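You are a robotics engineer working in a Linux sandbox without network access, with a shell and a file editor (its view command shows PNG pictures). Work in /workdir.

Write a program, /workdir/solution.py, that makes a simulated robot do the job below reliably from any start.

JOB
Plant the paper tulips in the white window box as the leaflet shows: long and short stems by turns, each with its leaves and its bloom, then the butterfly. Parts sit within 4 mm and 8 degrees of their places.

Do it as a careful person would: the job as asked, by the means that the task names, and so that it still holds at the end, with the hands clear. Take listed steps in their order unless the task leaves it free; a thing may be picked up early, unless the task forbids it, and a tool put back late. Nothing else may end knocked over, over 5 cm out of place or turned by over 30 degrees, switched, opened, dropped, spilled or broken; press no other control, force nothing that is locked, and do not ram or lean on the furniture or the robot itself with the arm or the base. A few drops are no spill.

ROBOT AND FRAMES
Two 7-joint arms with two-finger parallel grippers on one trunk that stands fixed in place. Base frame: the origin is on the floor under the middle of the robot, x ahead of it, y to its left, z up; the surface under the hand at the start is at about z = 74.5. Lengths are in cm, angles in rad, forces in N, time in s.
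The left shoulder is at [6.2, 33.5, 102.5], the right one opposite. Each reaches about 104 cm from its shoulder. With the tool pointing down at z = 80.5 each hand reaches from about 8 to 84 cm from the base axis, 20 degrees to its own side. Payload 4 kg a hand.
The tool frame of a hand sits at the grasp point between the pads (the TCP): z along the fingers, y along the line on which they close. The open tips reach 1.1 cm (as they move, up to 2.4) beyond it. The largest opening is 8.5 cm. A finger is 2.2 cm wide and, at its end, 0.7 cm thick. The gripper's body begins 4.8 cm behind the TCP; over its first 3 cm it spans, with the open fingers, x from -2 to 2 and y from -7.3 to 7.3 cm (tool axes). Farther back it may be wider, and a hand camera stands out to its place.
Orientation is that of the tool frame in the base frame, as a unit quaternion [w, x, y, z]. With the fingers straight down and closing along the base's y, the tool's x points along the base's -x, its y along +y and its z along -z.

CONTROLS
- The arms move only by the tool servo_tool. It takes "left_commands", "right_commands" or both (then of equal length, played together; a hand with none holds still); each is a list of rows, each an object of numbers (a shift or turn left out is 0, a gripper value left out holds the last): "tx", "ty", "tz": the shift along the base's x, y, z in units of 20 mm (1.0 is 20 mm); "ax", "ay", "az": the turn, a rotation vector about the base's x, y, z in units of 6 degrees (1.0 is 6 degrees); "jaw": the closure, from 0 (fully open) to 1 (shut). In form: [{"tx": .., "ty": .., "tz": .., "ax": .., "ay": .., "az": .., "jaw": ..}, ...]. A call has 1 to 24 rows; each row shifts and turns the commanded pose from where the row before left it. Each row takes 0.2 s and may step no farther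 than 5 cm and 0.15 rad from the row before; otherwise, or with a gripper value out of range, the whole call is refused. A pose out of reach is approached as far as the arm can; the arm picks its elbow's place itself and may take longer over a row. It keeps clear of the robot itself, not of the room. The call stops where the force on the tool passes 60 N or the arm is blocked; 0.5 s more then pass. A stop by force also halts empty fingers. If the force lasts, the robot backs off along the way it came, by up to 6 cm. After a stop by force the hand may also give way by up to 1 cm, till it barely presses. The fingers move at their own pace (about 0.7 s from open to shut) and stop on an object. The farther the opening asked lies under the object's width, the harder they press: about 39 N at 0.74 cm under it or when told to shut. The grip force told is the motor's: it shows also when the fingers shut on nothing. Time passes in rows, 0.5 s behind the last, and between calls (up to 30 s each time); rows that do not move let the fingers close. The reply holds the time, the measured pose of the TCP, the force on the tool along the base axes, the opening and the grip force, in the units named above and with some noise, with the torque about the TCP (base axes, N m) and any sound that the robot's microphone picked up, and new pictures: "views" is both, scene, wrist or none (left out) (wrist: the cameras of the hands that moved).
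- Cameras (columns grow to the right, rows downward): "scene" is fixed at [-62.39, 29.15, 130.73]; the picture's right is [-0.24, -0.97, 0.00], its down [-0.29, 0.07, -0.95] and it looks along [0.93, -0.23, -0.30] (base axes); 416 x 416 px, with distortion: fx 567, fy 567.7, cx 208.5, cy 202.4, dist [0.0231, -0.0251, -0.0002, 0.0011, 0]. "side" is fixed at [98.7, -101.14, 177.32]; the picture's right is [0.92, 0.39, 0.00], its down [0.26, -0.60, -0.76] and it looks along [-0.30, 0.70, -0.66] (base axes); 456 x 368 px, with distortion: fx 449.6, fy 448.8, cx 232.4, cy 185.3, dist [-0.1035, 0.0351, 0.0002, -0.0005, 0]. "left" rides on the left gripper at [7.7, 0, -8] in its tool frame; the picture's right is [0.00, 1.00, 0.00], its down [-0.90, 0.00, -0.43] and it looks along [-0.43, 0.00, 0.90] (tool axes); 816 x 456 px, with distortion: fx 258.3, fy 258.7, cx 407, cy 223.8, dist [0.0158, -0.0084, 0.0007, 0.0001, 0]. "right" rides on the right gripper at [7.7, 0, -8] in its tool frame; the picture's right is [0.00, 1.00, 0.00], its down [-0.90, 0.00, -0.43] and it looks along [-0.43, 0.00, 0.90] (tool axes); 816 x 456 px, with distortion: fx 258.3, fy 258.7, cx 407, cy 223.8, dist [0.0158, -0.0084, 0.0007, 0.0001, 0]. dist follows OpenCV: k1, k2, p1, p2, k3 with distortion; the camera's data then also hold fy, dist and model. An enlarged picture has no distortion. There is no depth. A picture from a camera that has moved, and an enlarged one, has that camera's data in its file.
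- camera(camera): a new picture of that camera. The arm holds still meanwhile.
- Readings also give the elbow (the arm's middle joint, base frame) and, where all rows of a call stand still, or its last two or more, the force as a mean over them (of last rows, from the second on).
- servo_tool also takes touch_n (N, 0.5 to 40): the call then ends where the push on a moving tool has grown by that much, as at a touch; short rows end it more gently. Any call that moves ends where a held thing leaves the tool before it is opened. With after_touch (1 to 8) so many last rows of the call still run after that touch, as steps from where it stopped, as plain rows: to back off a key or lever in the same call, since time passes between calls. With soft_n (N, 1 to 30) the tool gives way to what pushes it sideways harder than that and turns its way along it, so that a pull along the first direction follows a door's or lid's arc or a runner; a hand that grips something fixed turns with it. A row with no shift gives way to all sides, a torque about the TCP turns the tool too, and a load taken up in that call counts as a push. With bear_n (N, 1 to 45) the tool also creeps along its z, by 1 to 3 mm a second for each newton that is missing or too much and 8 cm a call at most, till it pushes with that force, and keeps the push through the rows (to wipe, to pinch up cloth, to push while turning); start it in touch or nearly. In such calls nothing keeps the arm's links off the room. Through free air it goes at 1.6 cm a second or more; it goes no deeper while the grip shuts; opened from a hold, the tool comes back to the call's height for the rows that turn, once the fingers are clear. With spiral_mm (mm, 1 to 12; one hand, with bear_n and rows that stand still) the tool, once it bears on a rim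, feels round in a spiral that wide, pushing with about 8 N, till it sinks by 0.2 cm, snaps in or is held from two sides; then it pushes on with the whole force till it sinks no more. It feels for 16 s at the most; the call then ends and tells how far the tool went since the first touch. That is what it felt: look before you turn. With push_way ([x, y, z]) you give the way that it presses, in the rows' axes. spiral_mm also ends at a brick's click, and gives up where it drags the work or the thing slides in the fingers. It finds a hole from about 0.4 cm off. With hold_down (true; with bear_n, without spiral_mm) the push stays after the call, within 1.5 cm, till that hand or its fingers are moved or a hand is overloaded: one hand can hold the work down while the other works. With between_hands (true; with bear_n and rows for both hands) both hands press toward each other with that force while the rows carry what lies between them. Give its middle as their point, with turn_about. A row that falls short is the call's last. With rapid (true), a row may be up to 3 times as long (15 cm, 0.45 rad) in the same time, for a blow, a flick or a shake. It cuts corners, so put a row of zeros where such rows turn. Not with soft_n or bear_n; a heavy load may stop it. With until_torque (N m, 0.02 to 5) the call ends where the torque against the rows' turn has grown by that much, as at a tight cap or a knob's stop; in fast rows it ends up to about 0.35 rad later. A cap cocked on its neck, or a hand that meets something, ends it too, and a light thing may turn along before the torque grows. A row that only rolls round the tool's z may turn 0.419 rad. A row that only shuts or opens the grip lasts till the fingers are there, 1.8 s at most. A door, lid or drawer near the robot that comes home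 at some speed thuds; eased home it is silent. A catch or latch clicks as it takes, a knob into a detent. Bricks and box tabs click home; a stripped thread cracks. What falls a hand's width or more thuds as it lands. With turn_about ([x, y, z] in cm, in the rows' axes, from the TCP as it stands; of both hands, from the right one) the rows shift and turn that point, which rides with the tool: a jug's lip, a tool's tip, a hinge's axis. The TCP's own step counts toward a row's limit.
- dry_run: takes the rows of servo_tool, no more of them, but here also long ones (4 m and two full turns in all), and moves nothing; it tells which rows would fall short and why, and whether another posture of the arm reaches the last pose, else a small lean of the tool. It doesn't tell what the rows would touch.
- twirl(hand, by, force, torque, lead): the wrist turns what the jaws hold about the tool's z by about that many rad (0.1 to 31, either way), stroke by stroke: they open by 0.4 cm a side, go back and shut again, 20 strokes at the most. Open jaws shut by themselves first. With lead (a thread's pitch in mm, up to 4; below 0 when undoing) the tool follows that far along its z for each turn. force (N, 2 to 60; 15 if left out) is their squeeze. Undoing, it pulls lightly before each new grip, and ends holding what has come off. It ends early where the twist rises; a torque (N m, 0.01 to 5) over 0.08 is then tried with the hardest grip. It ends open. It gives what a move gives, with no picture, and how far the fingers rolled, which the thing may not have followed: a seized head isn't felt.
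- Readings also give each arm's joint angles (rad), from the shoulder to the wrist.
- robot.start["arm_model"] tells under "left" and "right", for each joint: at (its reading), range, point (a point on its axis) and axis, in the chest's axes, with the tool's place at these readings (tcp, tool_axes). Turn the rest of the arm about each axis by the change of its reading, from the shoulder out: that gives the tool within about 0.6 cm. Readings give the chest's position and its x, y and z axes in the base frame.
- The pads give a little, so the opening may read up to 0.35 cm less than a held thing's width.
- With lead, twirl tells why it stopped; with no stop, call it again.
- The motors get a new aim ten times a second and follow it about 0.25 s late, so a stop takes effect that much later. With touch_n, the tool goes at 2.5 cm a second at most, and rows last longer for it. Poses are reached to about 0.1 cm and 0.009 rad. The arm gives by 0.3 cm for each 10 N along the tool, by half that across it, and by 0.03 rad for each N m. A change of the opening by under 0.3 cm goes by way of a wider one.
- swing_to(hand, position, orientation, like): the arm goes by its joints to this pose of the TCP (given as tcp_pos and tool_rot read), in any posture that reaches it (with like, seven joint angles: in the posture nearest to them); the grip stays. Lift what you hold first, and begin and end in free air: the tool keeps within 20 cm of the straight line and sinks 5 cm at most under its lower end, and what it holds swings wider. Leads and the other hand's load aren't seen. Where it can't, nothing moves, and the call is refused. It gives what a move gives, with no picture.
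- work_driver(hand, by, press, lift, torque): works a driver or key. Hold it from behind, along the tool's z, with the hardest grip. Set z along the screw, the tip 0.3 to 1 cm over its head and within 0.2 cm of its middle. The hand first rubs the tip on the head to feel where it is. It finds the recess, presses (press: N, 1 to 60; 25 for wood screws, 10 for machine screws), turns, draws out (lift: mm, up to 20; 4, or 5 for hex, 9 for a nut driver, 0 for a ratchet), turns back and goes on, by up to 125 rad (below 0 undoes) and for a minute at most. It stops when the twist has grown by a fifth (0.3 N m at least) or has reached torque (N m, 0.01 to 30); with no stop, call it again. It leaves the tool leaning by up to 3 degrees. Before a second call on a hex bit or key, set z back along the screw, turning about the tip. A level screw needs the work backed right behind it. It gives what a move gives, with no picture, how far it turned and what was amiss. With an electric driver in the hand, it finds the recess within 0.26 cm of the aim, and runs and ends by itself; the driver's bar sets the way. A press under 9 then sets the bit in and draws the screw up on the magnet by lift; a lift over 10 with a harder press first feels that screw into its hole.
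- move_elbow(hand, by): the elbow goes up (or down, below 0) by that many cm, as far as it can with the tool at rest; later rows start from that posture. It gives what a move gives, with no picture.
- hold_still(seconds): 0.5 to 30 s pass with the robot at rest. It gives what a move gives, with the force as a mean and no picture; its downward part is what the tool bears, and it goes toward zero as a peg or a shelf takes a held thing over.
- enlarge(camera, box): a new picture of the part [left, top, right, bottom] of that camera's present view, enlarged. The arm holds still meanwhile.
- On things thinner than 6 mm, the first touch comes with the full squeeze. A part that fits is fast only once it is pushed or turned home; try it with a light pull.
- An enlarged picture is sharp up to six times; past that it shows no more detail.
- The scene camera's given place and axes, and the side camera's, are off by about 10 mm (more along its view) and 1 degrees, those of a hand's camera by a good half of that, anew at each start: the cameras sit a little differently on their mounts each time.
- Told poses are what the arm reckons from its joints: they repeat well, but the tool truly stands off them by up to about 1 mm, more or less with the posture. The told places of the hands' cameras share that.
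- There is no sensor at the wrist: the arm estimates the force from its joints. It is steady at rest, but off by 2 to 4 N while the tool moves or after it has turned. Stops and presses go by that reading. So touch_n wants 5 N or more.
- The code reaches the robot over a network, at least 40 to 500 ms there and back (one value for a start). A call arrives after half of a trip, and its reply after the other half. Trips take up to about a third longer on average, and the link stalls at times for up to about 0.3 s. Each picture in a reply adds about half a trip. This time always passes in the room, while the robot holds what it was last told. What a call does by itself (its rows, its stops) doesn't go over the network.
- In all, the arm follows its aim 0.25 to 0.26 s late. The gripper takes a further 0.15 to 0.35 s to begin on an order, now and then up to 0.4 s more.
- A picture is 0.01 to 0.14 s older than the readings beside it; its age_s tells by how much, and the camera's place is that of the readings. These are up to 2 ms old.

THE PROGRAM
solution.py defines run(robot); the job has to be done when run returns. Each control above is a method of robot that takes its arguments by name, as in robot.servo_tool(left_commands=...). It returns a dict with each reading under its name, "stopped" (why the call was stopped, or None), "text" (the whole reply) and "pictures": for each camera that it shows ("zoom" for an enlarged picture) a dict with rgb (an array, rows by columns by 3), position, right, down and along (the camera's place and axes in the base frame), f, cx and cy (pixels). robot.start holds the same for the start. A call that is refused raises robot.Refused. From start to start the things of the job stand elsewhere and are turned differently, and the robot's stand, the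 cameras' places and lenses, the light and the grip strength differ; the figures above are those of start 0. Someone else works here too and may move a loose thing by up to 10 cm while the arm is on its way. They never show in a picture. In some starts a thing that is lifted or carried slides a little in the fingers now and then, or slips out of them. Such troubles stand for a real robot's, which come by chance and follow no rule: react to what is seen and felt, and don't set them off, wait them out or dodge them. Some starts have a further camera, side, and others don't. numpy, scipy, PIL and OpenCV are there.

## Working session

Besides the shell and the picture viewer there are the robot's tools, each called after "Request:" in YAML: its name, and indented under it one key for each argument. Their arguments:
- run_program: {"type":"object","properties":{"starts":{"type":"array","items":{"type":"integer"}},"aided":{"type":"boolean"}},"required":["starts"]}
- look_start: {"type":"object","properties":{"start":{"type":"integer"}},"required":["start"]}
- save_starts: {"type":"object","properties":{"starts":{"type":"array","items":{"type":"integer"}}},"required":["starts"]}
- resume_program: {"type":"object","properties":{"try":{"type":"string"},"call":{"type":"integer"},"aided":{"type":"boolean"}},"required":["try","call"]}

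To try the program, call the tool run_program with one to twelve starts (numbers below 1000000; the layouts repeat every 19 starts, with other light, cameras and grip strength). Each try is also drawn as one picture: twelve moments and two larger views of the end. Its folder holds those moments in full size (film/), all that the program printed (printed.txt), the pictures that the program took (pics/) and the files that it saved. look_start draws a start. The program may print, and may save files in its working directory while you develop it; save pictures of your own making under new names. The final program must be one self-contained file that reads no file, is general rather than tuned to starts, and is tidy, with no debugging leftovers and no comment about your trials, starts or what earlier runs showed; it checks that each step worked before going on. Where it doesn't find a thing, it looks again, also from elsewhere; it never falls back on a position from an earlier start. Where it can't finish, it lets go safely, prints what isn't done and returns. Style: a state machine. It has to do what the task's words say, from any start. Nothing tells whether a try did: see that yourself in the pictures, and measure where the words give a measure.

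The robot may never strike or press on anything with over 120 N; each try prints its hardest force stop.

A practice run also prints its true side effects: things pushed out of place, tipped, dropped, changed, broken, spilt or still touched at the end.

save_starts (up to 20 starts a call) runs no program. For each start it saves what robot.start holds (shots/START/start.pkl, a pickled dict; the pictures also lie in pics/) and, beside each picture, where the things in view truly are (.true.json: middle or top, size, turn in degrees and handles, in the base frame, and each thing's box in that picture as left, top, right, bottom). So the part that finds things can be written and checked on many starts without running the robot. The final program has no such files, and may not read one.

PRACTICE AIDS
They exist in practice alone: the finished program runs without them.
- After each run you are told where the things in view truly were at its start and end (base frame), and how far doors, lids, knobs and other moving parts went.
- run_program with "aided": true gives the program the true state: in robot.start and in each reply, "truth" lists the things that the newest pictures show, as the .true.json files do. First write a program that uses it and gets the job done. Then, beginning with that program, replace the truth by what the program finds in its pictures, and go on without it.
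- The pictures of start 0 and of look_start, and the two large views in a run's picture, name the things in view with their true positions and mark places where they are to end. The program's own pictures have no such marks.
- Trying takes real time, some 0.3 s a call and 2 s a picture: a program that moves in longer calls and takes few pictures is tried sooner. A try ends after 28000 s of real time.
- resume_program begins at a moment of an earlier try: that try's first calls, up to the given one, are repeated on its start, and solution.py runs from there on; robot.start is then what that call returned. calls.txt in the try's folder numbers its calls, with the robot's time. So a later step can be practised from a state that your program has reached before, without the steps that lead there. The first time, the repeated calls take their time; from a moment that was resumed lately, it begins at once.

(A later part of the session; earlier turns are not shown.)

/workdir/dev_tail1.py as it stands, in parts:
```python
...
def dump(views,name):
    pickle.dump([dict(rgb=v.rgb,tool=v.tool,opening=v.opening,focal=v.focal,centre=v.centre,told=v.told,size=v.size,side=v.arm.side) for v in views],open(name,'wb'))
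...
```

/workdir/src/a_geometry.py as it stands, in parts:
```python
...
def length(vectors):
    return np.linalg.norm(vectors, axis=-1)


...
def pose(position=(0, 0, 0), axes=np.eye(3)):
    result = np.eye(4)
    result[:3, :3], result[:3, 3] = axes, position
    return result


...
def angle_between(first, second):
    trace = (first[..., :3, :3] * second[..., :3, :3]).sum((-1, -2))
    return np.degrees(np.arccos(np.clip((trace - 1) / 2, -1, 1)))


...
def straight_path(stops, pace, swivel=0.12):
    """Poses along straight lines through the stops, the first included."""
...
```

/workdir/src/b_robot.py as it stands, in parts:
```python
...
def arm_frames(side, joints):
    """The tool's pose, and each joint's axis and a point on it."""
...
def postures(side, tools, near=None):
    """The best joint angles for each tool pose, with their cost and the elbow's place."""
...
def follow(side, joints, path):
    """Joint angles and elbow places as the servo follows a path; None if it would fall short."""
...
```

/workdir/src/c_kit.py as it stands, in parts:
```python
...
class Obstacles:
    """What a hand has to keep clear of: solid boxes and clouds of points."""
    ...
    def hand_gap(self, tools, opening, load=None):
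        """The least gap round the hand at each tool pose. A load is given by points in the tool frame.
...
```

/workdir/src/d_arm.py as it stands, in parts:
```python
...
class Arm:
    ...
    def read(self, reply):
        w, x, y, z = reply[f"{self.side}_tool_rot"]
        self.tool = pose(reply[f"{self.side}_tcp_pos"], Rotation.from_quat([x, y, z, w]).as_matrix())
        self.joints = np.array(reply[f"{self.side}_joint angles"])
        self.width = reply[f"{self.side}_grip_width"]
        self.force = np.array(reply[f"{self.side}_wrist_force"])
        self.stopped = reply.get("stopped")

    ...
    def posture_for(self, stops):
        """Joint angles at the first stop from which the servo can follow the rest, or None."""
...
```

```bash
cd /workdir; cat > t19.py <<'E'
exec(open('off.py').read())
def mk(st):
    n,side,tool,joints,width,goal,blocks,points,opening,load,then=st
    A=Arm.__new__(Arm);A.side=side;A.tool=tool;A.joints=joints;A.width=width;A.stopped=None
    ob=Obstacles(blocks,[points]);return A,ob,goal,opening,load,list(then)
if __name__=='__main__':
  for s in (0,1,2,3,5,6,7):
    try: NW=pickle.load(open(f'runs/013_start{s}/noway.pkl','rb'))
    except Exception as e: continue
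    seen=set()
    for i,st in enumerate(NW):
        A,ob,goal,opening,load,then=mk(st)
        key=(st[0],tuple(goal.round(0).ravel()))
        if key in seen: continue
        seen.add(key)
        if sum(k[0]==st[0] for k in seen)>2: continue
        j,c,e=postures(A.side,np.array([goal,*then]))
        pf=A.posture_for([goal,*then])
        print(s,i,st[0],A.side,'from',A.tool[:3,3].round(),A.joints.round(1),'to',goal[:3,3].round(),goal[:3,2].round(1),'cost',c.round(1),'pf',None if pf is None else pf.round(1),'gap %.1f %.1f'%tuple(ob.hand_gap(np.array([A.tool,goal]),max(A.width,opening or 0),load)),'L' if load is not None else '')
E
OMP_NUM_THREADS=1 timeout 550 python t19.py
```

```text
0 0 184 right from [ 92. -23.  83.] [ 0.3  1.5  1.   0.  -0.4  1.2 -1.1] to [63. -4. 99.] [ 0.5  0.5 -0.7] cost [0.1 0.2 0.3] pf [-0.3  0.7 -1.1  1.7  0.9  0.4 -0.3] gap 1.9 1.7 L
0 1 184 right from [ 92. -23.  83.] [ 0.3  1.5  1.   0.  -0.4  1.2 -1.1] to [ 82. -33.  83.] [ 0.7  0.1 -0.7] cost [0.1 0.1 0.1] pf [-0.3  0.9 -0.3  1.4  0.2  0.1  0.2] gap 1.9 1.8 L
0 10 455 right from [43.  4. 83.] [-0.5  1.6 -1.2  2.  -0.5  0.   2.3] to [39. 15. 85.] [ 0.5 -0.6 -0.6] cost [0.5 0.3 0.3] pf [ 1.3  1.2 -0.   0.8  0.7  1.7  0.9] gap 3.0 0.7 
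0 11 456 right from [ 48. -13. 114.] [ 0.   0.3 -0.6  1.3  0.3  1.5 -0.7] to [39. 15. 85.] [ 0.5 -0.6 -0.6] cost [0.7 0.6 0.6] pf [ 1.3  1.2 -0.   0.8  0.7  1.7 -2.2] gap 3.0 0.7 
0 12 456 right from [ 48. -13. 114.] [ 0.   0.3 -0.6  1.3  0.3  1.5 -0.7] to [38. 16. 85.] [ 0.5 -0.6 -0.6] cost [0.5 0.3 0.3] pf [ 1.3  1.2 -0.   0.7  0.7  1.7  0.9] gap 3.0 1.2 
1 0 43 left from [ 24.  52. 114.] [ 1.3 -0.9  0.8  1.7  0.6  2.   2.7] to [ 63.  14. 100.] [-0.1 -0.2 -1. ] cost [0.2] pf [ 0.2  0.8  0.   0.8 -0.2  1.6  1.9] gap 3.0 3.0 
1 1 43 left from [ 24.  52. 114.] [ 1.3 -0.9  0.8  1.7  0.6  2.   2.7] to [62. -3. 98.] [ 0.5  0.  -0.9] cost [0.1] pf [ 0.9  0.6  0.4  1.3  0.1  0.8 -0.7] gap 3.0 3.0 
2 0 499 right from [36.  9. 86.] [ 0.6  0.8  0.2  1.8 -1.2  1.1 -0.6] to [77. -8. 90.] [-0.   0.8 -0.6] cost [0.2 0.2 0.2] pf [ 0.   1.2  0.   0.5 -0.9  1.4 -1.4] gap 1.7 1.3 L
2 1 500 right from [ 48. -13. 114.] [ 0.8  0.2  0.4  1.3 -0.   1.4 -0.4] to [77. -8. 90.] [-0.   0.8 -0.6] cost [0.2 0.2 0.2] pf [ 0.   1.2  0.   0.5 -0.9  1.4 -1.4] gap 3.0 1.3 L
2 2 500 right from [ 48. -13. 114.] [ 0.8  0.2  0.4  1.3 -0.   1.4 -0.4] to [76. -8. 90.] [ 0.2  0.7 -0.6] cost [0.2 0.2 0.2] pf [ 0.   1.   0.   1.  -1.   1.1 -1.3] gap 3.0 1.2 L
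2 4 557 right from [51. -0. 97.] [ 0.2  1.  -0.4  0.8 -0.3  1.7  2.1] to [37.  4. 83.] [-0.2  0.9 -0.3] cost [0.3 0.2 0.2] pf [-0.4  1.4 -0.9  2.  -0.9  0.5  2.7] gap 3.0 2.8 
2 5 566 right from [36.  9. 86.] [-0.1  1.3 -0.8  1.7 -0.7  0.8  2.4] to [76. -8. 89.] [ 0.5  0.8 -0.3] cost [0.2 0.2 0.2] pf [-0.2  1.1 -0.3  1.4 -1.6  0.8  2.5] gap 1.6 1.3 L
2 6 567 right from [ 48. -13. 114.] [ 0.6  0.2  0.1  1.3  0.1  1.5 -0.5] to [76. -8. 89.] [ 0.7  0.7 -0.3] cost [0.1 0.1 0.1] pf [ 0.1  0.9 -0.   1.7  0.9 -0.9 -0.4] gap 3.0 1.2 L
2 7 567 right from [ 48. -13. 114.] [ 0.6  0.2  0.1  1.3  0.1  1.5 -0.5] to [76. -8. 89.] [ 0.5  0.8 -0.3] cost [0.2 0.2 0.2] pf [-0.   1.   0.   1.4  1.4 -1.  -0.7] gap 3.0 1.3 L
2 10 597 right from [52. 28. 86.] [ 1.6  1.2  0.8  1.7 -0.6 -0.5 -0.4] to [76. -8. 89.] [ 0.7  0.7 -0.3] cost [0.1 0.1 0.1] pf [ 0.3  1.   0.3  1.7  0.9 -1.  -0.6] gap 1.7 1.3 L
2 11 598 right from [ 48. -13. 114.] [ 1.2  0.4  1.1  1.3 -0.3  1.5 -0.2] to [76. -8. 89.] [ 0.7  0.7 -0.3] cost [0.1 0.1 0.1] pf [ 0.1  0.9 -0.   1.7  0.9 -0.9 -0.4] gap 3.0 1.3 L
2 12 598 right from [ 48. -13. 114.] [ 1.2  0.4  1.1  1.3 -0.3  1.5 -0.2] to [76. -8. 89.] [ 0.5  0.8 -0.3] cost [0.2 0.2 0.2] pf [-0.   1.   0.   1.5  1.4 -1.  -0.7] gap 3.0 1.4 L
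2 15 627 right from [52. 28. 86.] [ 1.4  1.1  0.4  1.6 -0.8 -0.7  0.1] to [76. -8. 89.] [ 0.7  0.7 -0.3] cost [0.1 0.1 0.1] pf [ 0.1  0.9 -0.   1.7  0.9 -0.9 -0.4] gap 1.8 1.3 L
2 16 628 right from [ 48. -13. 114.] [ 1.3  0.5  1.4  1.3 -0.5  1.6 -0. ] to [76. -8. 89.] [ 0.7  0.7 -0.3] cost [0.1 0.1 0.1] pf [ 0.1  0.9 -0.   1.7  0.9 -0.9 -0.4] gap 3.0 1.3 L
2 17 628 right from [ 48. -13. 114.] [ 1.3  0.5  1.4  1.3 -0.5  1.6 -0. ] to [76. -8. 89.] [ 0.5  0.8 -0.3] cost [0.2 0.2 0.2] pf [ 0.2  1.   0.3  1.5  1.2 -1.2 -0.8] gap 3.0 1.4 L
2 20 666 right from [42. 16. 86.] [ 0.6  0.9 -0.   2.2  0.7 -1.2 -0. ] to [76. -8. 89.] [ 0.7  0.7 -0.3] cost [0.1 0.1 0.1] pf [ 0.1  0.9 -0.   1.7  0.9 -0.8 -0.4] gap 1.8 1.3 L
2 21 667 right from [ 48. -13. 114.] [ 0.   0.3 -0.7  1.3  0.3  1.5 -0.7] to [76. -8. 89.] [ 0.7  0.7 -0.3] cost [0.1 0.1 0.1] pf [-0.1  1.  -0.3  1.7  0.9 -0.7 -0.2] gap 3.0 1.3 L
2 22 667 right from [ 48. -13. 114.] [ 0.   0.3 -0.7  1.3  0.3  1.5 -0.7] to [76. -8. 89.] [ 0.5  0.8 -0.3] cost [0.2 0.2 0.2] pf [-0.   1.   0.   1.5  1.4 -1.  -0.7] gap 3.0 1.4 L
3 0 238 right from [ 63. -36.  83.] [ 0.   0.7  0.2  1.7 -0.3  0.6  0.5] to [ 62. -23. 100.] [ 0.3 -0.  -1. ] cost [0. 0. 0.] pf [ 0.2  0.5 -0.   1.4  0.1  1.  -0.2] gap 1.1 1.7 L
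3 1 238 right from [ 63. -36.  83.] [ 0.   0.7  0.2  1.7 -0.3  0.6  0.5] to [ 52. -35.  83.] [ 0.3 -0.  -1. ] cost [0. 0. 0.] pf [-0.   0.5 -0.   2.   0.   0.3 -0. ] gap 1.1 1.8 L
3 9 254 right from [ 62. -36.  83.] [-0.6  0.8 -0.7  2.1 -0.4 -0.4  0.9] to [ 62. -23.  99.] [ 0.7 -0.  -0.7] cost [0.2 0.1 0.2] pf [ 0.9  0.4  0.8  2.  -0.7  0.2  0.4] gap 1.2 1.7 L
3 10 254 right from [ 62. -36.  83.] [-0.6  0.8 -0.7  2.1 -0.4 -0.4  0.9] to [ 54. -49.  83.] [ 0.6  0.3 -0.7] cost [0.3 0.3 0.4] pf [-0.7  0.7  0.   2.1  1.6 -0.7 -0.6] gap 1.2 1.8 L
3 18 270 right from [ 62. -36.  83.] [-0.7  0.8 -0.7  2.1 -0.4 -0.4  0.9] to [ 62. -23.  99.] [ 0.7  0.  -0.7] cost [0.1 0.1 0.2] pf [ 0.9  0.4  0.8  2.  -0.7  0.2  0.4] gap 1.2 1.7 L
3 19 270 right from [ 62. -36.  83.] [-0.7  0.8 -0.7  2.1 -0.4 -0.4  0.9] to [ 54. -49.  83.] [ 0.6  0.3 -0.7] cost [0.4 0.3 0.4] pf [-0.7  0.7  0.   2.1  1.6 -0.7 -0.6] gap 1.2 1.8 L
3 27 286 right from [ 62. -36.  84.] [-0.1  0.7  0.2  1.7 -0.9  0.7 -0.4] to [ 54. -49.  84.] [ 0.2  0.4 -0.9] cost [0.1 0.1 0.1] pf [-0.6  0.7  0.   1.6 -0.6  0.9 -0.1] gap 1.2 1.8 L
3 29 286 right from [ 62. -36.  84.] [-0.1  0.7  0.2  1.7 -0.9  0.7 -0.4] to [ 54. -48.  84.] [ 0.4  0.2 -0.9] cost [0.1 0.1 0.1] pf [-0.5  0.6  0.   1.9 -0.9  0.6 -0.3] gap 1.2 1.8 L
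3 35 303 right from [ 63. -36.  83.] [ 0.   0.7  0.1  1.7 -0.3  0.6  0.5] to [ 62. -23. 100.] [ 0.3 -0.  -1. ] cost [0. 0. 0.] pf [ 0.2  0.5 -0.   1.4  0.1  1.  -0.2] gap 1.2 1.7 L
3 36 502 left from [45. -2. 97.] [ 0.8  0.9 -0.7  1.3 -2.  -1.8  0.8] to [ 24.  52. 114.] [ 0. -0. -1.] cost [0.1] pf [-0.8 -0.1  0.   1.7  0.   1.6  0.8] gap 3.0 3.0 
3 37 502 left from [45. -2. 97.] [ 0.8  0.9 -0.7  1.3 -2.  -1.8  0.8] to [ 24.  52. 114.] [ 0. -0. -1.] cost [0.1] pf [ 0.8 -0.5  1.   1.7 -2.7 -1.7  1.7] gap 3.0 3.0 
5 0 417 right from [40. -1. 86.] [-0.5  1.6 -1.2  1.6  0.   1.   1.9] to [ 79. -19.  89.] [ 0.7  0.7 -0.3] cost [0.2 0.1 0.2] pf [-0.3  1.  -0.3  1.5  1.3 -0.7 -0.5] gap 1.7 1.4 L
5 1 418 right from [ 48. -13. 114.] [ 0.2  0.3 -0.5  1.3  0.2  1.5 -0.6] to [ 79. -19.  89.] [ 0.7  0.7 -0.3] cost [0.2 0.1 0.2] pf [-0.1  1.   0.   1.5  1.2 -0.9 -0.6] gap 3.0 1.4 L
5 2 418 right from [ 48. -13. 114.] [ 0.2  0.3 -0.5  1.3  0.2  1.5 -0.6] to [ 80. -19.  89.] [ 0.5  0.8 -0.3] cost [0.3 0.3 0.3] pf [-0.2  1.1  0.   1.2  1.6 -1.1 -0.9] gap 3.0 1.5 L
5 4 444 right from [55. 18. 86.] [ 1.4  1.1  0.3  1.5  1.6  0.9 -2.6] to [ 79. -19.  89.] [ 0.7  0.7 -0.3] cost [0.2 0.1 0.2] pf [-0.1  1.   0.   1.6  1.2 -0.9 -0.6] gap 1.7 1.4 L
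5 5 445 right from [ 48. -13. 114.] [-0.   0.3 -0.8  1.3  0.3  1.5 -0.7] to [ 79. -19.  89.] [ 0.7  0.7 -0.3] cost [0.2 0.1 0.2] pf [-0.3  1.  -0.3  1.5  1.3 -0.7 -0.5] gap 3.0 1.4 L
5 6 445 right from [ 48. -13. 114.] [-0.   0.3 -0.8  1.3  0.3  1.5 -0.7] to [ 80. -19.  89.] [ 0.5  0.8 -0.3] cost [0.3 0.3 0.3] pf [-0.2  1.1  0.   1.2  1.6 -1.1 -0.9] gap 3.0 1.5 L
5 8 470 right from [55. 17. 86.] [ 0.5  1.1 -0.7  1.9  2.6  1.3 -2.5] to [ 80. -19.  89.] [ 0.2  0.9 -0.3] cost [0.4 0.4 0.4] pf [-0.2  1.3  0.   0.8  1.8 -1.4 -1.1] gap 1.8 1.4 L
5 9 471 right from [ 48. -13. 114.] [-0.3  0.5 -1.4  1.3  0.7  1.6 -1. ] to [ 79. -19.  89.] [ 0.7  0.7 -0.3] cost [0.2 0.1 0.2] pf [-0.3  1.  -0.3  1.5  1.3 -0.7 -0.5] gap 3.0 1.0 L
5 10 471 right from [ 48. -13. 114.] [-0.3  0.5 -1.4  1.3  0.7  1.6 -1. ] to [ 80. -19.  89.] [ 0.5  0.8 -0.3] cost [0.3 0.3 0.3] pf [-0.3  1.1 -0.3  1.2  1.8 -0.9 -0.9] gap 3.0 1.2 L
5 12 504 right from [55. 18. 86.] [ 1.   1.1 -0.3  1.5  1.9  1.3 -2.5] to [ 79. -19.  89.] [ 0.7  0.7 -0.3] cost [0.2 0.1 0.2] pf [-0.1  1.   0.   1.6  1.2 -0.9 -0.6] gap 1.6 1.4 L
5 13 505 right from [ 48. -13. 114.] [-0.1  0.4 -1.   1.3  0.4  1.5 -0.8] to [ 79. -19.  89.] [ 0.7  0.7 -0.3] cost [0.2 0.1 0.2] pf [-0.3  1.  -0.3  1.5  1.3 -0.7 -0.5] gap 3.0 1.4 L
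5 14 505 right from [ 48. -13. 114.] [-0.1  0.4 -1.   1.3  0.4  1.5 -0.8] to [ 79. -19.  89.] [ 0.5  0.8 -0.3] cost [0.3 0.3 0.3] pf [-0.2  1.1  0.   1.3  1.6 -1.1 -0.9] gap 3.0 1.5 L
5 16 535 right from [55. 18. 86.] [ 1.2  1.1  0.   1.4  1.7  1.1 -2.5] to [ 79. -19.  89.] [ 0.7  0.7 -0.3] cost [0.2 0.1 0.2] pf [-0.1  1.   0.   1.5  1.2 -0.9 -0.6] gap 1.8 1.4 L
5 17 536 right from [ 48. -13. 114.] [-0.1  0.3 -0.9  1.3  0.4  1.5 -0.7] to [ 79. -19.  89.] [ 0.7  0.7 -0.3] cost [0.2 0.1 0.2] pf [-0.3  1.  -0.3  1.5  1.3 -0.7 -0.5] gap 3.0 1.4 L
5 18 536 right from [ 48. -13. 114.] [-0.1  0.3 -0.9  1.3  0.4  1.5 -0.7] to [ 80. -19.  89.] [ 0.5  0.8 -0.3] cost [0.3 0.3 0.3] pf [-0.2  1.1  0.   1.2  1.6 -1.1 -0.9] gap 3.0 1.5 L
5 20 564 right from [55. 18. 86.] [ 1.4  1.1  0.3  1.5  1.5  0.9 -2.6] to [ 79. -19.  89.] [ 0.7  0.7 -0.3] cost [0.2 0.1 0.2] pf [-0.1  1.   0.   1.6  1.2 -0.9 -0.6] gap 1.7 1.4 L
5 21 565 right from [ 48. -13. 114.] [-0.   0.3 -0.8  1.3  0.3  1.5 -0.7] to [ 79. -19.  89.] [ 0.7  0.7 -0.3] cost [0.2 0.1 0.2] pf [-0.3  1.  -0.3  1.5  1.3 -0.7 -0.5] gap 3.0 1.4 L
5 22 565 right from [ 48. -13. 114.] [-0.   0.3 -0.8  1.3  0.3  1.5 -0.7] to [ 80. -19.  89.] [ 0.5  0.8 -0.3] cost [0.3 0.3 0.3] pf [-0.2  1.1  0.   1.3  1.6 -1.1 -0.9] gap 3.0 1.5 L
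6 0 345 right from [ 67. -24.  81.] [ 0.8  1.   0.9  2.   0.7 -0.6 -1.2] to [60.  3. 97.] [ 0.5 -0.5 -0.7] cost [0.4 0.4 0.4] pf [ 1.   0.9  0.3  0.9  0.5  1.4 -1.8] gap 0.9 1.6 L
6 1 384 right from [ 69. -34.  81.] [ 0.1  0.8  0.4  1.7  1.9 -0.6 -1.5] to [68. -5. 97.] [ 0.4 -0.4 -0.9] cost [0.2 0.2 0.2] pf [ 0.6  0.9 -0.   0.8  0.5  1.4 -1.5] gap 2.0 1.6 L
6 2 425 right from [ 56. -24.  81.] [ 0.   0.7  0.2  1.9  2.1 -0.7 -1. ] to [ 76. -13.  97.] [ 0.4 -0.3 -0.9] cost [0.2 0.2 0.2] pf [ 0.5  1.  -0.   0.6  0.5  1.4 -1.3] gap 1.9 1.6 L
6 3 589 right from [36.  6. 83.] [ 1.4  1.4  0.   0.8 -2.4 -2.   0.7] to [43. -6. 83.] [-0.5  0.8 -0.3] cost [0.5 0.4 0.4] pf [-0.1  1.1 -0.2  1.6 -0.8  1.4  2.6] gap 3.0 2.8 
6 4 589 right from [36.  6. 83.] [ 1.4  1.4  0.   0.8 -2.4 -2.   0.7] to [44. -5. 83.] [-0.7  0.7 -0.3] cost [0.5 0.5 0.5] pf [ 0.   1.2 -0.2  1.2 -0.7  1.6  2.5] gap 3.0 2.4 
7 0 455 right from [48.  7. 80.] [ 0.7  0.8 -0.3  2.   2.   0.6 -2.4] to [43. -8. 89.] [ 0.  -0.8 -0.6] cost [0.3 0.1 0.4] pf [ 0.8  1.  -0.3  1.2  0.7  1.8  0.4] gap 1.6 3.0 L
7 1 482 right from [ 43. -12.  86.] [-0.8  1.5 -1.1  1.7 -0.1  0.9  2. ] to [ 83. -29.  89.] [ 0.8  0.5 -0.3] cost [0.1 0.1 0.1] pf [-0.6  1.1 -0.6  1.6  1.1 -0.5 -0.2] gap 1.8 0.5 L
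7 2 483 right from [ 48. -13. 114.] [ 0.2  0.3 -0.4  1.3  0.2  1.5 -0.6] to [ 83. -29.  89.] [ 0.8  0.5 -0.3] cost [0.1 0.1 0.1] pf [-0.2  1.  -0.   1.6  1.  -0.8 -0.5] gap 3.0 0.5 L
7 3 483 right from [ 48. -13. 114.] [ 0.2  0.3 -0.4  1.3  0.2  1.5 -0.6] to [ 83. -29.  89.] [ 0.7  0.7 -0.3] cost [0.3 0.2 0.3] pf [-0.3  1.1  0.   1.3  1.5 -1.  -0.8] gap 3.0 1.4 L
7 5 521 right from [59.  7. 86.] [ 1.2  1.   0.3  1.8  1.9  0.8 -2.8] to [ 83. -29.  89.] [ 0.8  0.5 -0.3] cost [0.1 0.1 0.1] pf [-0.   1.   0.3  1.6  1.  -1.  -0.7] gap 1.8 0.5 L
7 6 522 right from [ 48. -13. 114.] [ 0.1  0.3 -0.5  1.3  0.2  1.5 -0.6] to [ 83. -29.  89.] [ 0.8  0.5 -0.3] cost [0.1 0.1 0.1] pf [-0.4  1.  -0.3  1.6  1.1 -0.6 -0.4] gap 3.0 0.5 L
7 7 522 right from [ 48. -13. 114.] [ 0.1  0.3 -0.5  1.3  0.2  1.5 -0.6] to [ 83. -29.  89.] [ 0.7  0.7 -0.3] cost [0.3 0.2 0.3] pf [-0.3  1.1  0.   1.3  1.5 -1.  -0.8] gap 3.0 1.4 L
7 9 552 right from [59.  7. 86.] [ 1.1  1.   0.1  1.8  1.9  1.  -2.8] to [ 83. -29.  89.] [ 0.8  0.5 -0.3] cost [0.1 0.1 0.1] pf [-0.2  1.  -0.   1.6  1.  -0.8 -0.5] gap 1.7 0.5 L
7 10 553 right from [ 48. -13. 114.] [-0.   0.3 -0.8  1.3  0.3  1.5 -0.7] to [ 83. -29.  89.] [ 0.8  0.5 -0.3] cost [0.1 0.1 0.1] pf [-0.4  1.  -0.3  1.6  1.1 -0.7 -0.4] gap 3.0 0.5 L
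7 11 553 right from [ 48. -13. 114.] [-0.   0.3 -0.8  1.3  0.3  1.5 -0.7] to [ 83. -29.  89.] [ 0.7  0.7 -0.3] cost [0.3 0.2 0.3] pf [-0.3  1.1  0.   1.3  1.5 -1.  -0.8] gap 3.0 1.4 L
7 13 583 right from [59.  7. 86.] [ 1.2  1.   0.3  1.8  1.9  0.8 -2.8] to [ 83. -29.  89.] [ 0.8  0.5 -0.3] cost [0.1 0.1 0.1] pf [-0.   1.   0.3  1.6  0.9 -1.  -0.7] gap 1.9 0.5 L
7 14 584 right from [ 48. -13. 114.] [ 0.1  0.3 -0.6  1.3  0.3  1.5 -0.6] to [ 83. -29.  89.] [ 0.8  0.5 -0.3] cost [0.1 0.1 0.1] pf [-0.4  1.  -0.3  1.6  1.  -0.6 -0.4] gap 3.0 0.5 L
7 15 584 right from [ 48. -13. 114.] [ 0.1  0.3 -0.6  1.3  0.3  1.5 -0.6] to [ 83. -29.  89.] [ 0.7  0.7 -0.3] cost [0.3 0.2 0.2] pf [-0.3  1.1  0.   1.3  1.5 -1.  -0.8] gap 3.0 1.3 L
7 17 615 right from [59.  7. 86.] [ 1.3  1.   0.3  1.8  1.8  0.8 -2.8] to [ 83. -29.  89.] [ 0.8  0.5 -0.3] cost [0.1 0.1 0.1] pf [-0.   1.   0.3  1.6  1.  -1.  -0.7] gap 1.8 0.5 L
7 18 616 right from [ 48. -13. 114.] [ 0.1  0.3 -0.6  1.3  0.3  1.5 -0.6] to [ 83. -29.  89.] [ 0.8  0.5 -0.3] cost [0.1 0.1 0.1] pf [-0.4  1.  -0.3  1.6  1.1 -0.6 -0.4] gap 3.0 0.5 L
7 19 616 right from [ 48. -13. 114.] [ 0.1  0.3 -0.6  1.3  0.3  1.5 -0.6] to [ 83. -29.  89.] [ 0.7  0.7 -0.3] cost [0.3 0.2 0.3] pf [-0.3  1.1  0.   1.3  1.5 -1.  -0.8] gap 3.0 1.4 L
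7 21 644 right from [59.  7. 86.] [ 1.2  1.   0.3  1.8  1.8  0.9 -2.8] to [ 83. -29.  89.] [ 0.8  0.5 -0.3] cost [0.1 0.1 0.1] pf [-0.   1.   0.3  1.6  0.9 -1.  -0.7] gap 1.7 0.6 L
7 22 645 right from [ 48. -13. 114.] [ 0.1  0.3 -0.6  1.3  0.3  1.5 -0.7] to [ 83. -29.  89.] [ 0.8  0.5 -0.3] cost [0.1 0.1 0.1] pf [-0.4  1.  -0.3  1.6  1.  -0.6 -0.4] gap 3.0 0.6 L
7 23 645 right from [ 48. -13. 114.] [ 0.1  0.3 -0.6  1.3  0.3  1.5 -0.7] to [ 83. -29.  89.] [ 0.7  0.7 -0.3] cost [0.3 0.2 0.3] pf [-0.3  1.1  0.   1.3  1.5 -1.  -0.8] gap 3.0 1.4 L
7 25 675 right from [59.  7. 86.] [ 1.3  1.   0.4  1.8  1.8  0.8 -2.9] to [ 83. -29.  89.] [ 0.8  0.5 -0.3] cost [0.1 0.1 0.1] pf [-0.   1.   0.3  1.6  0.9 -1.  -0.7] gap 1.7 0.4 L
7 26 676 right from [ 48. -13. 114.] [ 0.1  0.3 -0.5  1.3  0.2  1.5 -0.6] to [ 83. -29.  89.] [ 0.8  0.5 -0.3] cost [0.1 0.1 0.1] pf [-0.4  1.  -0.3  1.6  1.  -0.6 -0.4] gap 3.0 0.4 L
7 27 676 right from [ 48. -13. 114.] [ 0.1  0.3 -0.5  1.3  0.2  1.5 -0.6] to [ 83. -29.  89.] [ 0.7  0.7 -0.3] cost [0.3 0.2 0.3] pf [-0.3  1.1  0.   1.3  1.5 -1.  -0.8] gap 3.0 1.4 L
```

```bash
cd /workdir; ls runs/013_start0 | head -20; sed -n '20,24p' runs/013_start0/calls.txt | cut -c1-600; grep -l dry_run runs/*/calls.txt | head; grep -h -A3 -i 'dry' runs/00*/printed.txt | head -20 | cut -c1-400; ls tmp | grep found
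```

```text
calls.txt
ev.pkl
film
film.png
log.txt
noway.pkl
pics
printed.txt
solution.py
20 37.2 s servo_tool
21 37.3 s enlarge
22 41.9 s servo_tool
23 42.0 s enlarge
24 45.2 s servo_tool
runs/002_start9/calls.txt
runs/008_start0/calls.txt
runs/008_start9/calls.txt
found0.pkl
found1.pkl
found13.pkl
found16.pkl
found17.pkl
found2.pkl
found3.pkl
found7.pkl
found8.pkl
found9.pkl
```

View /workdir/start0/pics/000_side.png

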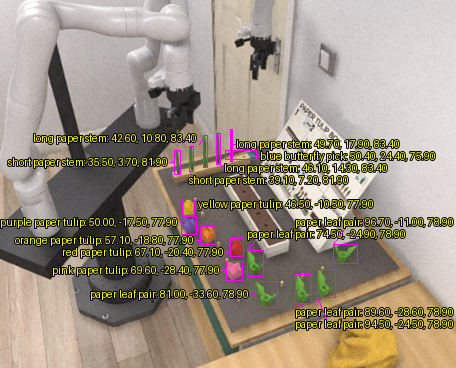

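```bash
cd /workdir; cat runs/008_start0/printed.txt | cut -c1-330 | head -40; cat > t20.py <<'E'
exec(open('off.py').read())
# compare follow() with the real servo on logged moves (straight line between successive readings)
out=[]
for d in sorted(glob.glob('runs/013_*')):
    EV=pickle.load(open(d+'/ev.pkl','rb'));calls={int(l.split()[0]):l.split()[3] for l in open(d+'/calls.txt') if l[0].isdigit()}
    last={}
    for e in EV:
        if e[0]!='move': continue
        _,n,side,p,f,w,j,q=e;T=pose(p,Rotation.from_quat([*q[1:],q[0]]).as_matrix());j=np.array(j)
        if side in last and calls.get(n)=='servo_tool':
            T0,j0=last[side]
            if length(T[:3,3]-T0[:3,3])>8 or angle_between(T,T0)>30:
                out.append((d,n,side,T0,j0,T,j))
        last[side]=(T,j)
pickle.dump(out,open('tmp/moves.pkl','wb'));print(len(out))
errs=[]
for d,n,side,T0,j0,T,j in out:
    t=follow(side,j0,straight_path([T0,T],1.5))
    e=arm_frames(side,j)[2][3]
    errs.append((np.nan,np.nan) if t is None else (np.abs(t[0][-1]-j).max(),length(t[1][-1]-e)))
errs=np.array(errs);print('none',np.isnan(errs[:,0]).mean(),np.nanpercentile(errs,[50,75,90,97,100],axis=0))
E
OMP_NUM_THREADS=1 timeout 550 python t20.py
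```

```text
want [ 0.26  0.3   0.    1.58  0.05  0.83 -0.1 ]
swing None 9.8 [-0.01  0.05  0.01] [0.255, 0.304, 0.005, 1.578, 0.037, 0.827, -0.093] [18.32, -30.4, 142.59]
[59.99, -19.96, 104.99] 10.6
[59.99, -19.96, 104.99] 11.4
[59.99, -19.96, 105.0] 12.2
[60.09, -19.97, 105.0] 13.0
[60.08, -19.97, 105.01] 13.8
[60.19, -19.99, 105.0] 14.7
[ 0.   -0.01  0.01] [0.553, 0.305, -0.197, 1.717, 0.106, 0.782, -0.103] 1.8 1.6
[ 0.06  0.05 -0.02] [-0.209, 0.747, -0.33, 1.079, -0.178, 0.974, 0.867] 2.2 2.5
[-0.02 -0.05  0.03] [0.229, 0.792, 0.353, 1.388, -0.328, 0.145, 0.038] 2.1 2.0
[ 0.05 -0.08  0.02] [0.042, 0.433, -0.326, 1.628, -0.168, 0.634, 0.585] 3.0 2.7
[-0.03  0.05 -0.01] [1.665, 0.246, 1.34, 2.072, 0.342, 0.944, -1.581] 4.1 4.0
[ 0.03 -0.05  0.09] [0.072, 0.428, -0.286, 1.625, -0.192, 0.642, 0.609] 3.3 3.3
[ 0.    0.02 -0.06] [-0.155, 0.44, -0.482, 1.52, 0.024, 1.206, 1.447] 2.0 2.4
[ 0.04 -0.04 -0.04] [-0.471, 0.621, -0.517, 1.539, -0.55, 0.595, 1.295] 2.3 2.2
[-0.01 -0.04  0.14] [0.972, 0.042, 0.079, 2.039, 0.363, 0.866, -1.108] 3.3 3.2
[-0.05  0.05 -0.04] [0.407, 0.304, 0.208, 1.583, -0.059, 0.829, -0.016] 2.6 2.9
{'stopped': None, 'text': 'right hand would fall short: row 2, 3, 4 (row 2: joint 4 at its end (1 is at the shoulder); short by 25.0 cm and 0.0 rad; no clear posture reaches the last pose from here; it does with the tool turned by [-0.017, -0.244, 0.07] rad about the base axes)', 'right hand would fall short': 'row 2, 3, 4 (row 
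1.0 [0.408, 0.304, 0.208, 1.581, -0.058, 0.829, -0.019]
want [ 0.51  0.3  -0.25  1.73  0.12  0.78 -0.11]
swing None 45.2 [ 0.07 -0.    0.01] [0.525, 0.305, -0.229, 1.723, 0.117, 0.771, -0.105] [17.1, -27.2, 142.58]
2.8000000000000043
want [-0.11  0.72 -0.12  1.1  -0.35  0.99  0.96]
swing None 49.0 [ 0.02 -0.03 -0.04] [-0.12, 0.724, -0.145, 1.087, -0.33, 0.991, 0.948] [33.59, -36.88, 133.99]
3.799999999999997
[-0.03  0.01  0.11] [-0.634, 0.614, -0.71, 1.934, -0.866, 0.124, 1.543] 1.7 1.7
[ 0.14  0.06 -0.03] [-0.763, 1.171, -0.983, 1.99, -0.644, -0.367, 1.703] 1.4 2.4
[-0.1  -0.03 -0.15] [-0.473, 0.37, -0.436, 1.806, -0.745, 0.459, 1.262] 2.6 2.4
[ 0.38 -0.52 -0.15] [0.421, 0.806, 0.169, 0.579, -0.042, 2.051, 0.258] 2.9 3.3
bloom bottom [ 53.3221875  -16.80586396 105.93828538] [0.76859259 0.48026996 0.42261826]
[ 0.24 -5.48 -0.2 ] [0.396, 0.805, 0.091, 0.583, 0.003, 2.049, 0.216] 1.7 1.6
bloom bottom [ 53.64647619 -12.92982882 107.09289322] [ 5.29919264e-01 -8.48048096e-01  2.25367332e-16]
want [ 0.25  0.86 -0.11  2.48  0.73 -1.9   0.2 ]
refused it found no way there; nothing moved
want [-0.06  0.63 -0.15  2.01  1.4  -1.39 -0.49]
swing None 75.3 [-0.05 -0.06 -0.02] [-0.086, 0.632, -0.19, 2.002, 1.407, -1.363, -0.485] [30.59, 35.69, 136.5]
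814
none 0.0343980343980344 [[ 0.02  0.27]
 [ 0.14  1.78]
 [ 0.47  5.9 ]
 [ 1.56 31.74]
 [ 3.4  53.28]]
```

```bash
cd /workdir; for d in runs/012_* runs/013_*; do echo "== $d: grasps $(grep -c ' grasp width' $d/log.txt)"; grep -E 'left the tool|slipped|thud|does not show' $d/log.txt | cut -c1-130 | head -8; grep -E '   held' $d/log.txt | awk '{gsub(/[\[\]]/," "); if (NF>12 && ($6*$6+$7*$7+$8*$8>0.36 || $10*$10+$11*$11+$12*$12>64)) print "  slide",$2,$3,$6,$7,$8,"rot",$10,$11,$12}' | head -8; done
```

```text
== runs/012_start0: grasps 9
  slide 69 42/8 -0.26 0.01 0.92 rot 0. 0.1 0.
  slide 107 47/16 -0.24 0.02 0.55 rot -0.2 -0.2 0.
== runs/012_start12: grasps 17
418 767s aim SETBACK the butterfly does not show in the fingers
423 771s aim SETBACK the butterfly does not show in the fingers
428 775s aim SETBACK the butterfly does not show in the fingers
  slide 33 35/4 -0.11 0.07 0.6 rot -0.1 -0.5 0.
  slide 53 36/3 -0.22 0.07 0.8 rot 0. -0.6 -0.
  slide 77 22/3 -0.42 -0.09 0.44 rot 0.2 -0.2 0.2
  slide 86 15/3 -1.21 0.04 0.03 rot 0.1 -5. -0.1
  slide 89 14/4 -0.5 0.06 0.33 rot -0.2 -0.6 -0.2
  slide 99 23/7 -0.9 -0.14 -2.03 rot 0.4 -9. 0.5
  slide 102 25/3 0.71 -0.03 -0.78 rot 0. 0.8 0.1
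  slide 105 27/1 0.52 0.02 -0.6 rot -0.1 0.5 -0.
== runs/012_start5: grasps 26
1789 3017s aim SETBACK the butterfly does not show in the fingers
1794 3023s aim SETBACK the butterfly does not show in the fingers
1799 3029s aim SETBACK the butterfly does not show in the fingers
  slide 117 34/10 -0.84 -0.05 -0.46 rot 0.2 -4. -0.1
  slide 128 33/7 -0.65 0.08 -0.25 rot -0.1 -2.8 -0.1
  slide 138 30/3 -0.96 -0.04 -0.34 rot 0. -4.5 -0.
  slide 152 20/4 -0.82 0.02 -0.67 rot -0.1 -4.6 -0.1
  slide 168 23/2 -0.04 0.04 -0.97 rot -0.1 -2.4 -0.1
  slide 350 28/1 -2.26 0.16 -1.5 rot -0.5 -11.2 -0.3
  slide 362 35/2 -0.45 -0.04 -1.17 rot 0.1 -4.7 0.
  slide 445 43/1 -0.42 -0.04 -0.61 rot 0. -3.3 -0.
== runs/013_start0: grasps 20
  slide 73 57/2 0.01 0.04 0.67 rot -0.1 2.1 -0.
  slide 118 69/1 -0.22 -0.04 0.68 rot -0.1 2.2 -0.
== runs/013_start1: grasps 1
== runs/013_start10: grasps 23
  slide 138 84/7 0.27 0.07 -0.6 rot 2.2 7. -0.9
  slide 142 69/7 0.21 0.04 -0.42 rot 2.6 9.8 0.2
  slide 212 82/11 0.43 0.13 -0.69 rot 1.4 8.3 0.6
  slide 215 63/8 0.62 0.15 -0.67 rot 1.2 10.4 0.
  slide 236 63/11 -0.55 -0.17 0.48 rot 1.1 -11.9 0.2
  slide 250 68/7 -0.91 -0.1 -0.16 rot 0.8 -10.2 -1.5
== runs/013_start13: grasps 31
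  slide 108 66/1 -0.23 0.06 0.62 rot -0.5 1.9 -0.1
== runs/013_start2: grasps 21
  slide 37 34/1 0.04 0.08 0.7 rot -0.1 2.4 -0.
  slide 55 34/0 -0. 0.02 0.64 rot -0. 1.9 0.1
== runs/013_start3: grasps 21
== runs/013_start5: grasps 24
  slide 81 43/1 -0.02 0.02 0.82 rot 0.1 2.5 0.1
  slide 103 64/0 -0.13 -0.05 0.74 rot 0.2 2.3 0.
== runs/013_start6: grasps 21
  slide 136 46/0 0.09 0.02 0.64 rot 0.4 2.7 0.2
== runs/013_start7: grasps 27
   stop 137 the held thing left the tool; the comman [ 73.05 -25.27  99.21] [ 1.6  1.3 -2.1]
   sound 137 ['heard: thud']
136 273s bring SETBACK stopped on the way (stopped in row 15 (right hand): the held thing left the tool; the commanded pose is now
  slide 35 57/2 -0.38 0.02 1.02 rot 0. -1.5 0.
  slide 54 54/0 0.01 -0.02 0.81 rot 0.2 2.6 0.2
  slide 98 67/1 -0.12 0.05 0.59 rot 0.3 2.5 -0.
  slide 117 51/1 -0.03 -0. 0.77 rot 0.3 2.5 0.1
== runs/013_start8: grasps 17
   stop 282 the held thing left the tool; the comman [ 85.14 -63.42  76.92] [ 1.5  1.8 -1.6]
   stop 341 the held thing left the tool; the comman [ 86.77 -64.74  75.8 ] [ 1.3 -1.7  1.9]
   stop 357 the held thing left the tool; the comman [ 87.71 -65.56  76.45] [ 0.1 -0.2  0.4]
   stop 373 the held thing left the tool; the comman [ 88.1  -65.92  75.82] [-0.6 -1.7  0.4]
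   stop 560 the held thing left the tool; the comman [ 40.59 -15.8   85.18] [-0.3 -0.1  0. ]
   sound 560 ['heard: thud']
562 1288s aim SETBACK the butterfly has slipped out
```

```bash
cd /workdir; echo == 13; grep -v -E 'noway|   held' runs/013_start13/log.txt | sed -n '1,3p;44,85p' | cut -c1-170; echo == 8;  grep -v -E 'noway' runs/013_start8/log.txt | awk '$1>=215 && $1<=400 || /stop (2[6-9]|3[0-9])[0-9] /' | grep -v '   held'| cut -c1-170 | head -44
```

```text
== 13
5 51s survey missing ['butterfly'] kit [60.55 -5.1  75.5 ] -45.06 cam [0.19 0.25 0.71] [ 0.36  0.54 -0.26] cpu 41
26 51s choose -> hunt [] 
26 98s hunt missing [] cpu 8
139 274s choose leaf pair [46.2 -3.7  2.7] cost 0.4 right w 2.55 tilt 41 az -7 
139 279s approach grasp err [-0.09  0.03  0.09] tilt 0.1/0 yaw -143/-143.0 
141 287s grasp width 2.57 
147 293s bring aim goal tilt 41 az 89 
148 294s aim mouth [-0.07 -0.06 12.5 ] 
150 310s insert release left [ 0.06  0.03 -0.02] f [0.6 0.2 2.2] 
159 315s release 1 [array([0.08, 0.69])] err [-0.1  -0.03  0.1 ] tilt 0.7/0 yaw -45/-45.0 
162 315s choose leaf pair [ 45.7 -18.6   2.8] cost 0.5 right w 2.55 tilt 54 az 2 
162 326s approach grasp err [-0.12 -0.03  0.12] tilt 0.2/0 yaw 47/48.0 
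166 333s grasp width 2.57 
   refused 174 swing_to it found no way there; nothing moved
   refused 176 swing_to it found no way there; nothing moved
   refused 178 swing_to it found no way there; nothing moved
   refused 180 swing_to it found no way there; nothing moved
172 344s bring aim goal tilt 55 az 89 
181 345s aim mouth [-0.07 -0.03  9.51] 
183 356s insert release left [-0.08  0.02  0.01] f [-1.7 -0.6  0.9] 
187 361s release 1 [array([0.08, 0.65])] err [-0.12  0.06  0.06] tilt 0.6/0 yaw 135/135.0 
190 361s choose leaf pair [13.1  7.4  2.8] cost 1.7 right w 2.55 tilt 14 az -3 
190 367s approach grasp err [-0.08  0.02  0.11] tilt 0.1/0 yaw 41/-139.0 
192 374s grasp width 2.57 
198 402s bring aim stage [13.1  7.4  0. ] up 1.00 tilt 14 az -3 cpu 26
203 412s release 1 [] err [-0.14  0.04  0.09] tilt 0.0/0 yaw 41/-139.0 
206 412s choose leaf pair [13.   7.3  2.8] cost 1.9 right w 2.55 tilt 15 az -3 
206 413s approach grasp err [-0.13  0.05  0.09] tilt 0.0/0 yaw 41/-139.0 
208 421s grasp width 2.57 
215 448s bring aim stage [13.1  7.3 -0. ] up 1.00 tilt 14 az -2 cpu 25
220 457s release 1 [] err [-0.14  0.05  0.09] tilt 0.0/0 yaw 41/-139.0 
223 457s choose leaf pair [13.   7.3  2.8] cost 1.8 right w 2.55 tilt 15 az -3 
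223 458s approach grasp err [-0.14  0.05  0.08] tilt 0.0/0 yaw 41/-139.0 
225 466s grasp width 2.57 
231 489s bring aim stage [13.   7.3 -0. ] up 1.00 tilt 14 az -2 cpu 22
236 498s release 1 [] err [-0.17  0.01  0.08] tilt 0.0/0 yaw 41/-139.0 
239 498s choose leaf pair [13.2  7.3  2.8] cost 1.9 right w 2.55 tilt 15 az -3 
239 500s approach grasp err [-0.17  0.02  0.08] tilt 0.0/0 yaw 41/-139.0 
241 507s grasp width 2.57 
247 532s bring aim stage [13.2  7.3 -0. ] up 1.00 tilt 15 az -4 cpu 24
252 542s release 1 [] err [-0.1   0.06  0.09] tilt 0.0/0 yaw 41/-139.0 
255 542s choose leaf pair [13.2  7.4  2.8] cost 1.7 right w 2.55 tilt 15 az -3 
255 544s approach grasp err [-0.1   0.07  0.08] tilt 0.0/0 yaw 41/-139.0 
257 552s grasp width 2.57 
264 575s bring aim stage [13.2  7.4 -0. ] up 1.00 tilt 14 az -3 cpu 21
== 8
217 436s bring aim goal tilt 42 az 89 
218 436s aim mouth [-0.1  -0.09 12.51] 
220 449s insert release left [-0.11 -0.06  0.04] f [0.2 2.  2.8] 
225 453s release 1 [array([0.12, 2.67])] err [-0.03  0.11  0.07] tilt 0.6/0 yaw -42/-42.0 
228 453s choose -> inspect [('long stem', array([22.1, -0.1,  9.1]))] 
228 468s inspect missing [] 
235 468s choose leaf pair [23.6  6.7  2.8] cost 6.3 right w 0.7 tilt 21 az -1 cpu 45
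235 502s approach grasp err [-0.07 -0.    0.06] tilt 0.2/0 yaw -137/-137.0 
237 510s grasp width 0.71 
243 516s bring aim stage [ 34.  -17.5   0. ] up 1.00 tilt 21 az 26 
248 525s release 1 [] err [ 0.15 -0.1  -0.05] tilt 0.1/0 yaw -109/-109.0 
251 525s choose leaf pair [ 34.1 -17.6   2.8] cost 0.6 right w 2.55 tilt 54 az 25 
251 529s approach grasp err [0.05 0.01 0.04] tilt 0.1/0 yaw -109/-109.0 
253 537s grasp width 2.57 
259 548s bring aim goal tilt 55 az 90 
266 548s aim mouth [-0.12 -0.09  9.51] 
268 560s insert release left [ 0.08 -0.09 -0.04] f [-0.8 -0.3 -0.8] 
273 565s release 1 [array([0.1 , 0.82])] err [0.03 0.02 0.04] tilt 0.6/0 yaw -46/-46.0 
276 565s choose leaf pair [ 54.4 -18.9  -0.5] cost 16.0 right w 3.3 tilt 28 az 2 cpu 22
276 591s approach grasp err [ 0.02 -0.05 -0.16] tilt 106.8/107 yaw 140/138.0 
   stop 282 the held thing left the tool; the comman [ 85.14 -63.42  76.92] [ 1.5  1.8 -1.6]
278 598s grasp SETBACK the fingers did not close on the leaf pair
284 600s choose -> inspect [('leaf pair', array([ 54.4, -18.8,  -0.8]))] 
284 611s inspect missing [] 
291 611s choose leaf pair [ 55.4 -18.7  -1.3] cost 16.1 right w 3.3 tilt 38 az 8 cpu 23
291 636s approach grasp err [ 0.04  0.01 -0.05] tilt 81.1/84 yaw -29/-38.0 
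293 643s grasp SETBACK the fingers did not close on the leaf pair
299 646s choose -> inspect [('leaf pair', array([ 55.4, -18.7,  -1.3]))] 
299 654s inspect missing [] 
306 654s choose leaf pair [ 56.1 -18.6  -1.2] cost 16.1 right w 3.3 tilt 37 az 7 cpu 25
306 682s approach grasp err [-0.01 -0.03 -0.  ] tilt 81.8/85 yaw -35/-38.0 
308 687s grasp SETBACK the fingers did not close on the leaf pair
313 690s choose -> inspect [('leaf pair', array([ 56.2, -18.6,  -1.3]))] 
313 703s inspect missing [] 
320 703s choose leaf pair [ 56.7 -18.4  -1.2] cost 16.1 right w 3.3 tilt 37 az 9 cpu 27
320 732s approach grasp err [ 0.05 -0.01  0.02] tilt 82.2/85 yaw -32/-38.0 
322 738s grasp SETBACK the fingers did not close on the leaf pair
327 741s choose -> inspect [('leaf pair', array([ 56.7, -18.4,  -1.2]))] 
327 752s inspect missing [] 
334 752s choose leaf pair [ 57.2 -18.3  -1.3] cost 16.1 right w 3.3 tilt 37 az 7 cpu 28
334 783s approach grasp err [ 0.03 -0.   -0.05] tilt 81.9/85 yaw -38/-38.0 
   stop 341 the held thing left the tool; the comman [ 86.77 -64.74  75.8 ] [ 1.3 -1.7  1.9]
336 792s grasp SETBACK the fingers did not close on the leaf pair
343 795s choose -> inspect [('leaf pair', array([ 57.2, -18.3,  -1.3]))] 
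```

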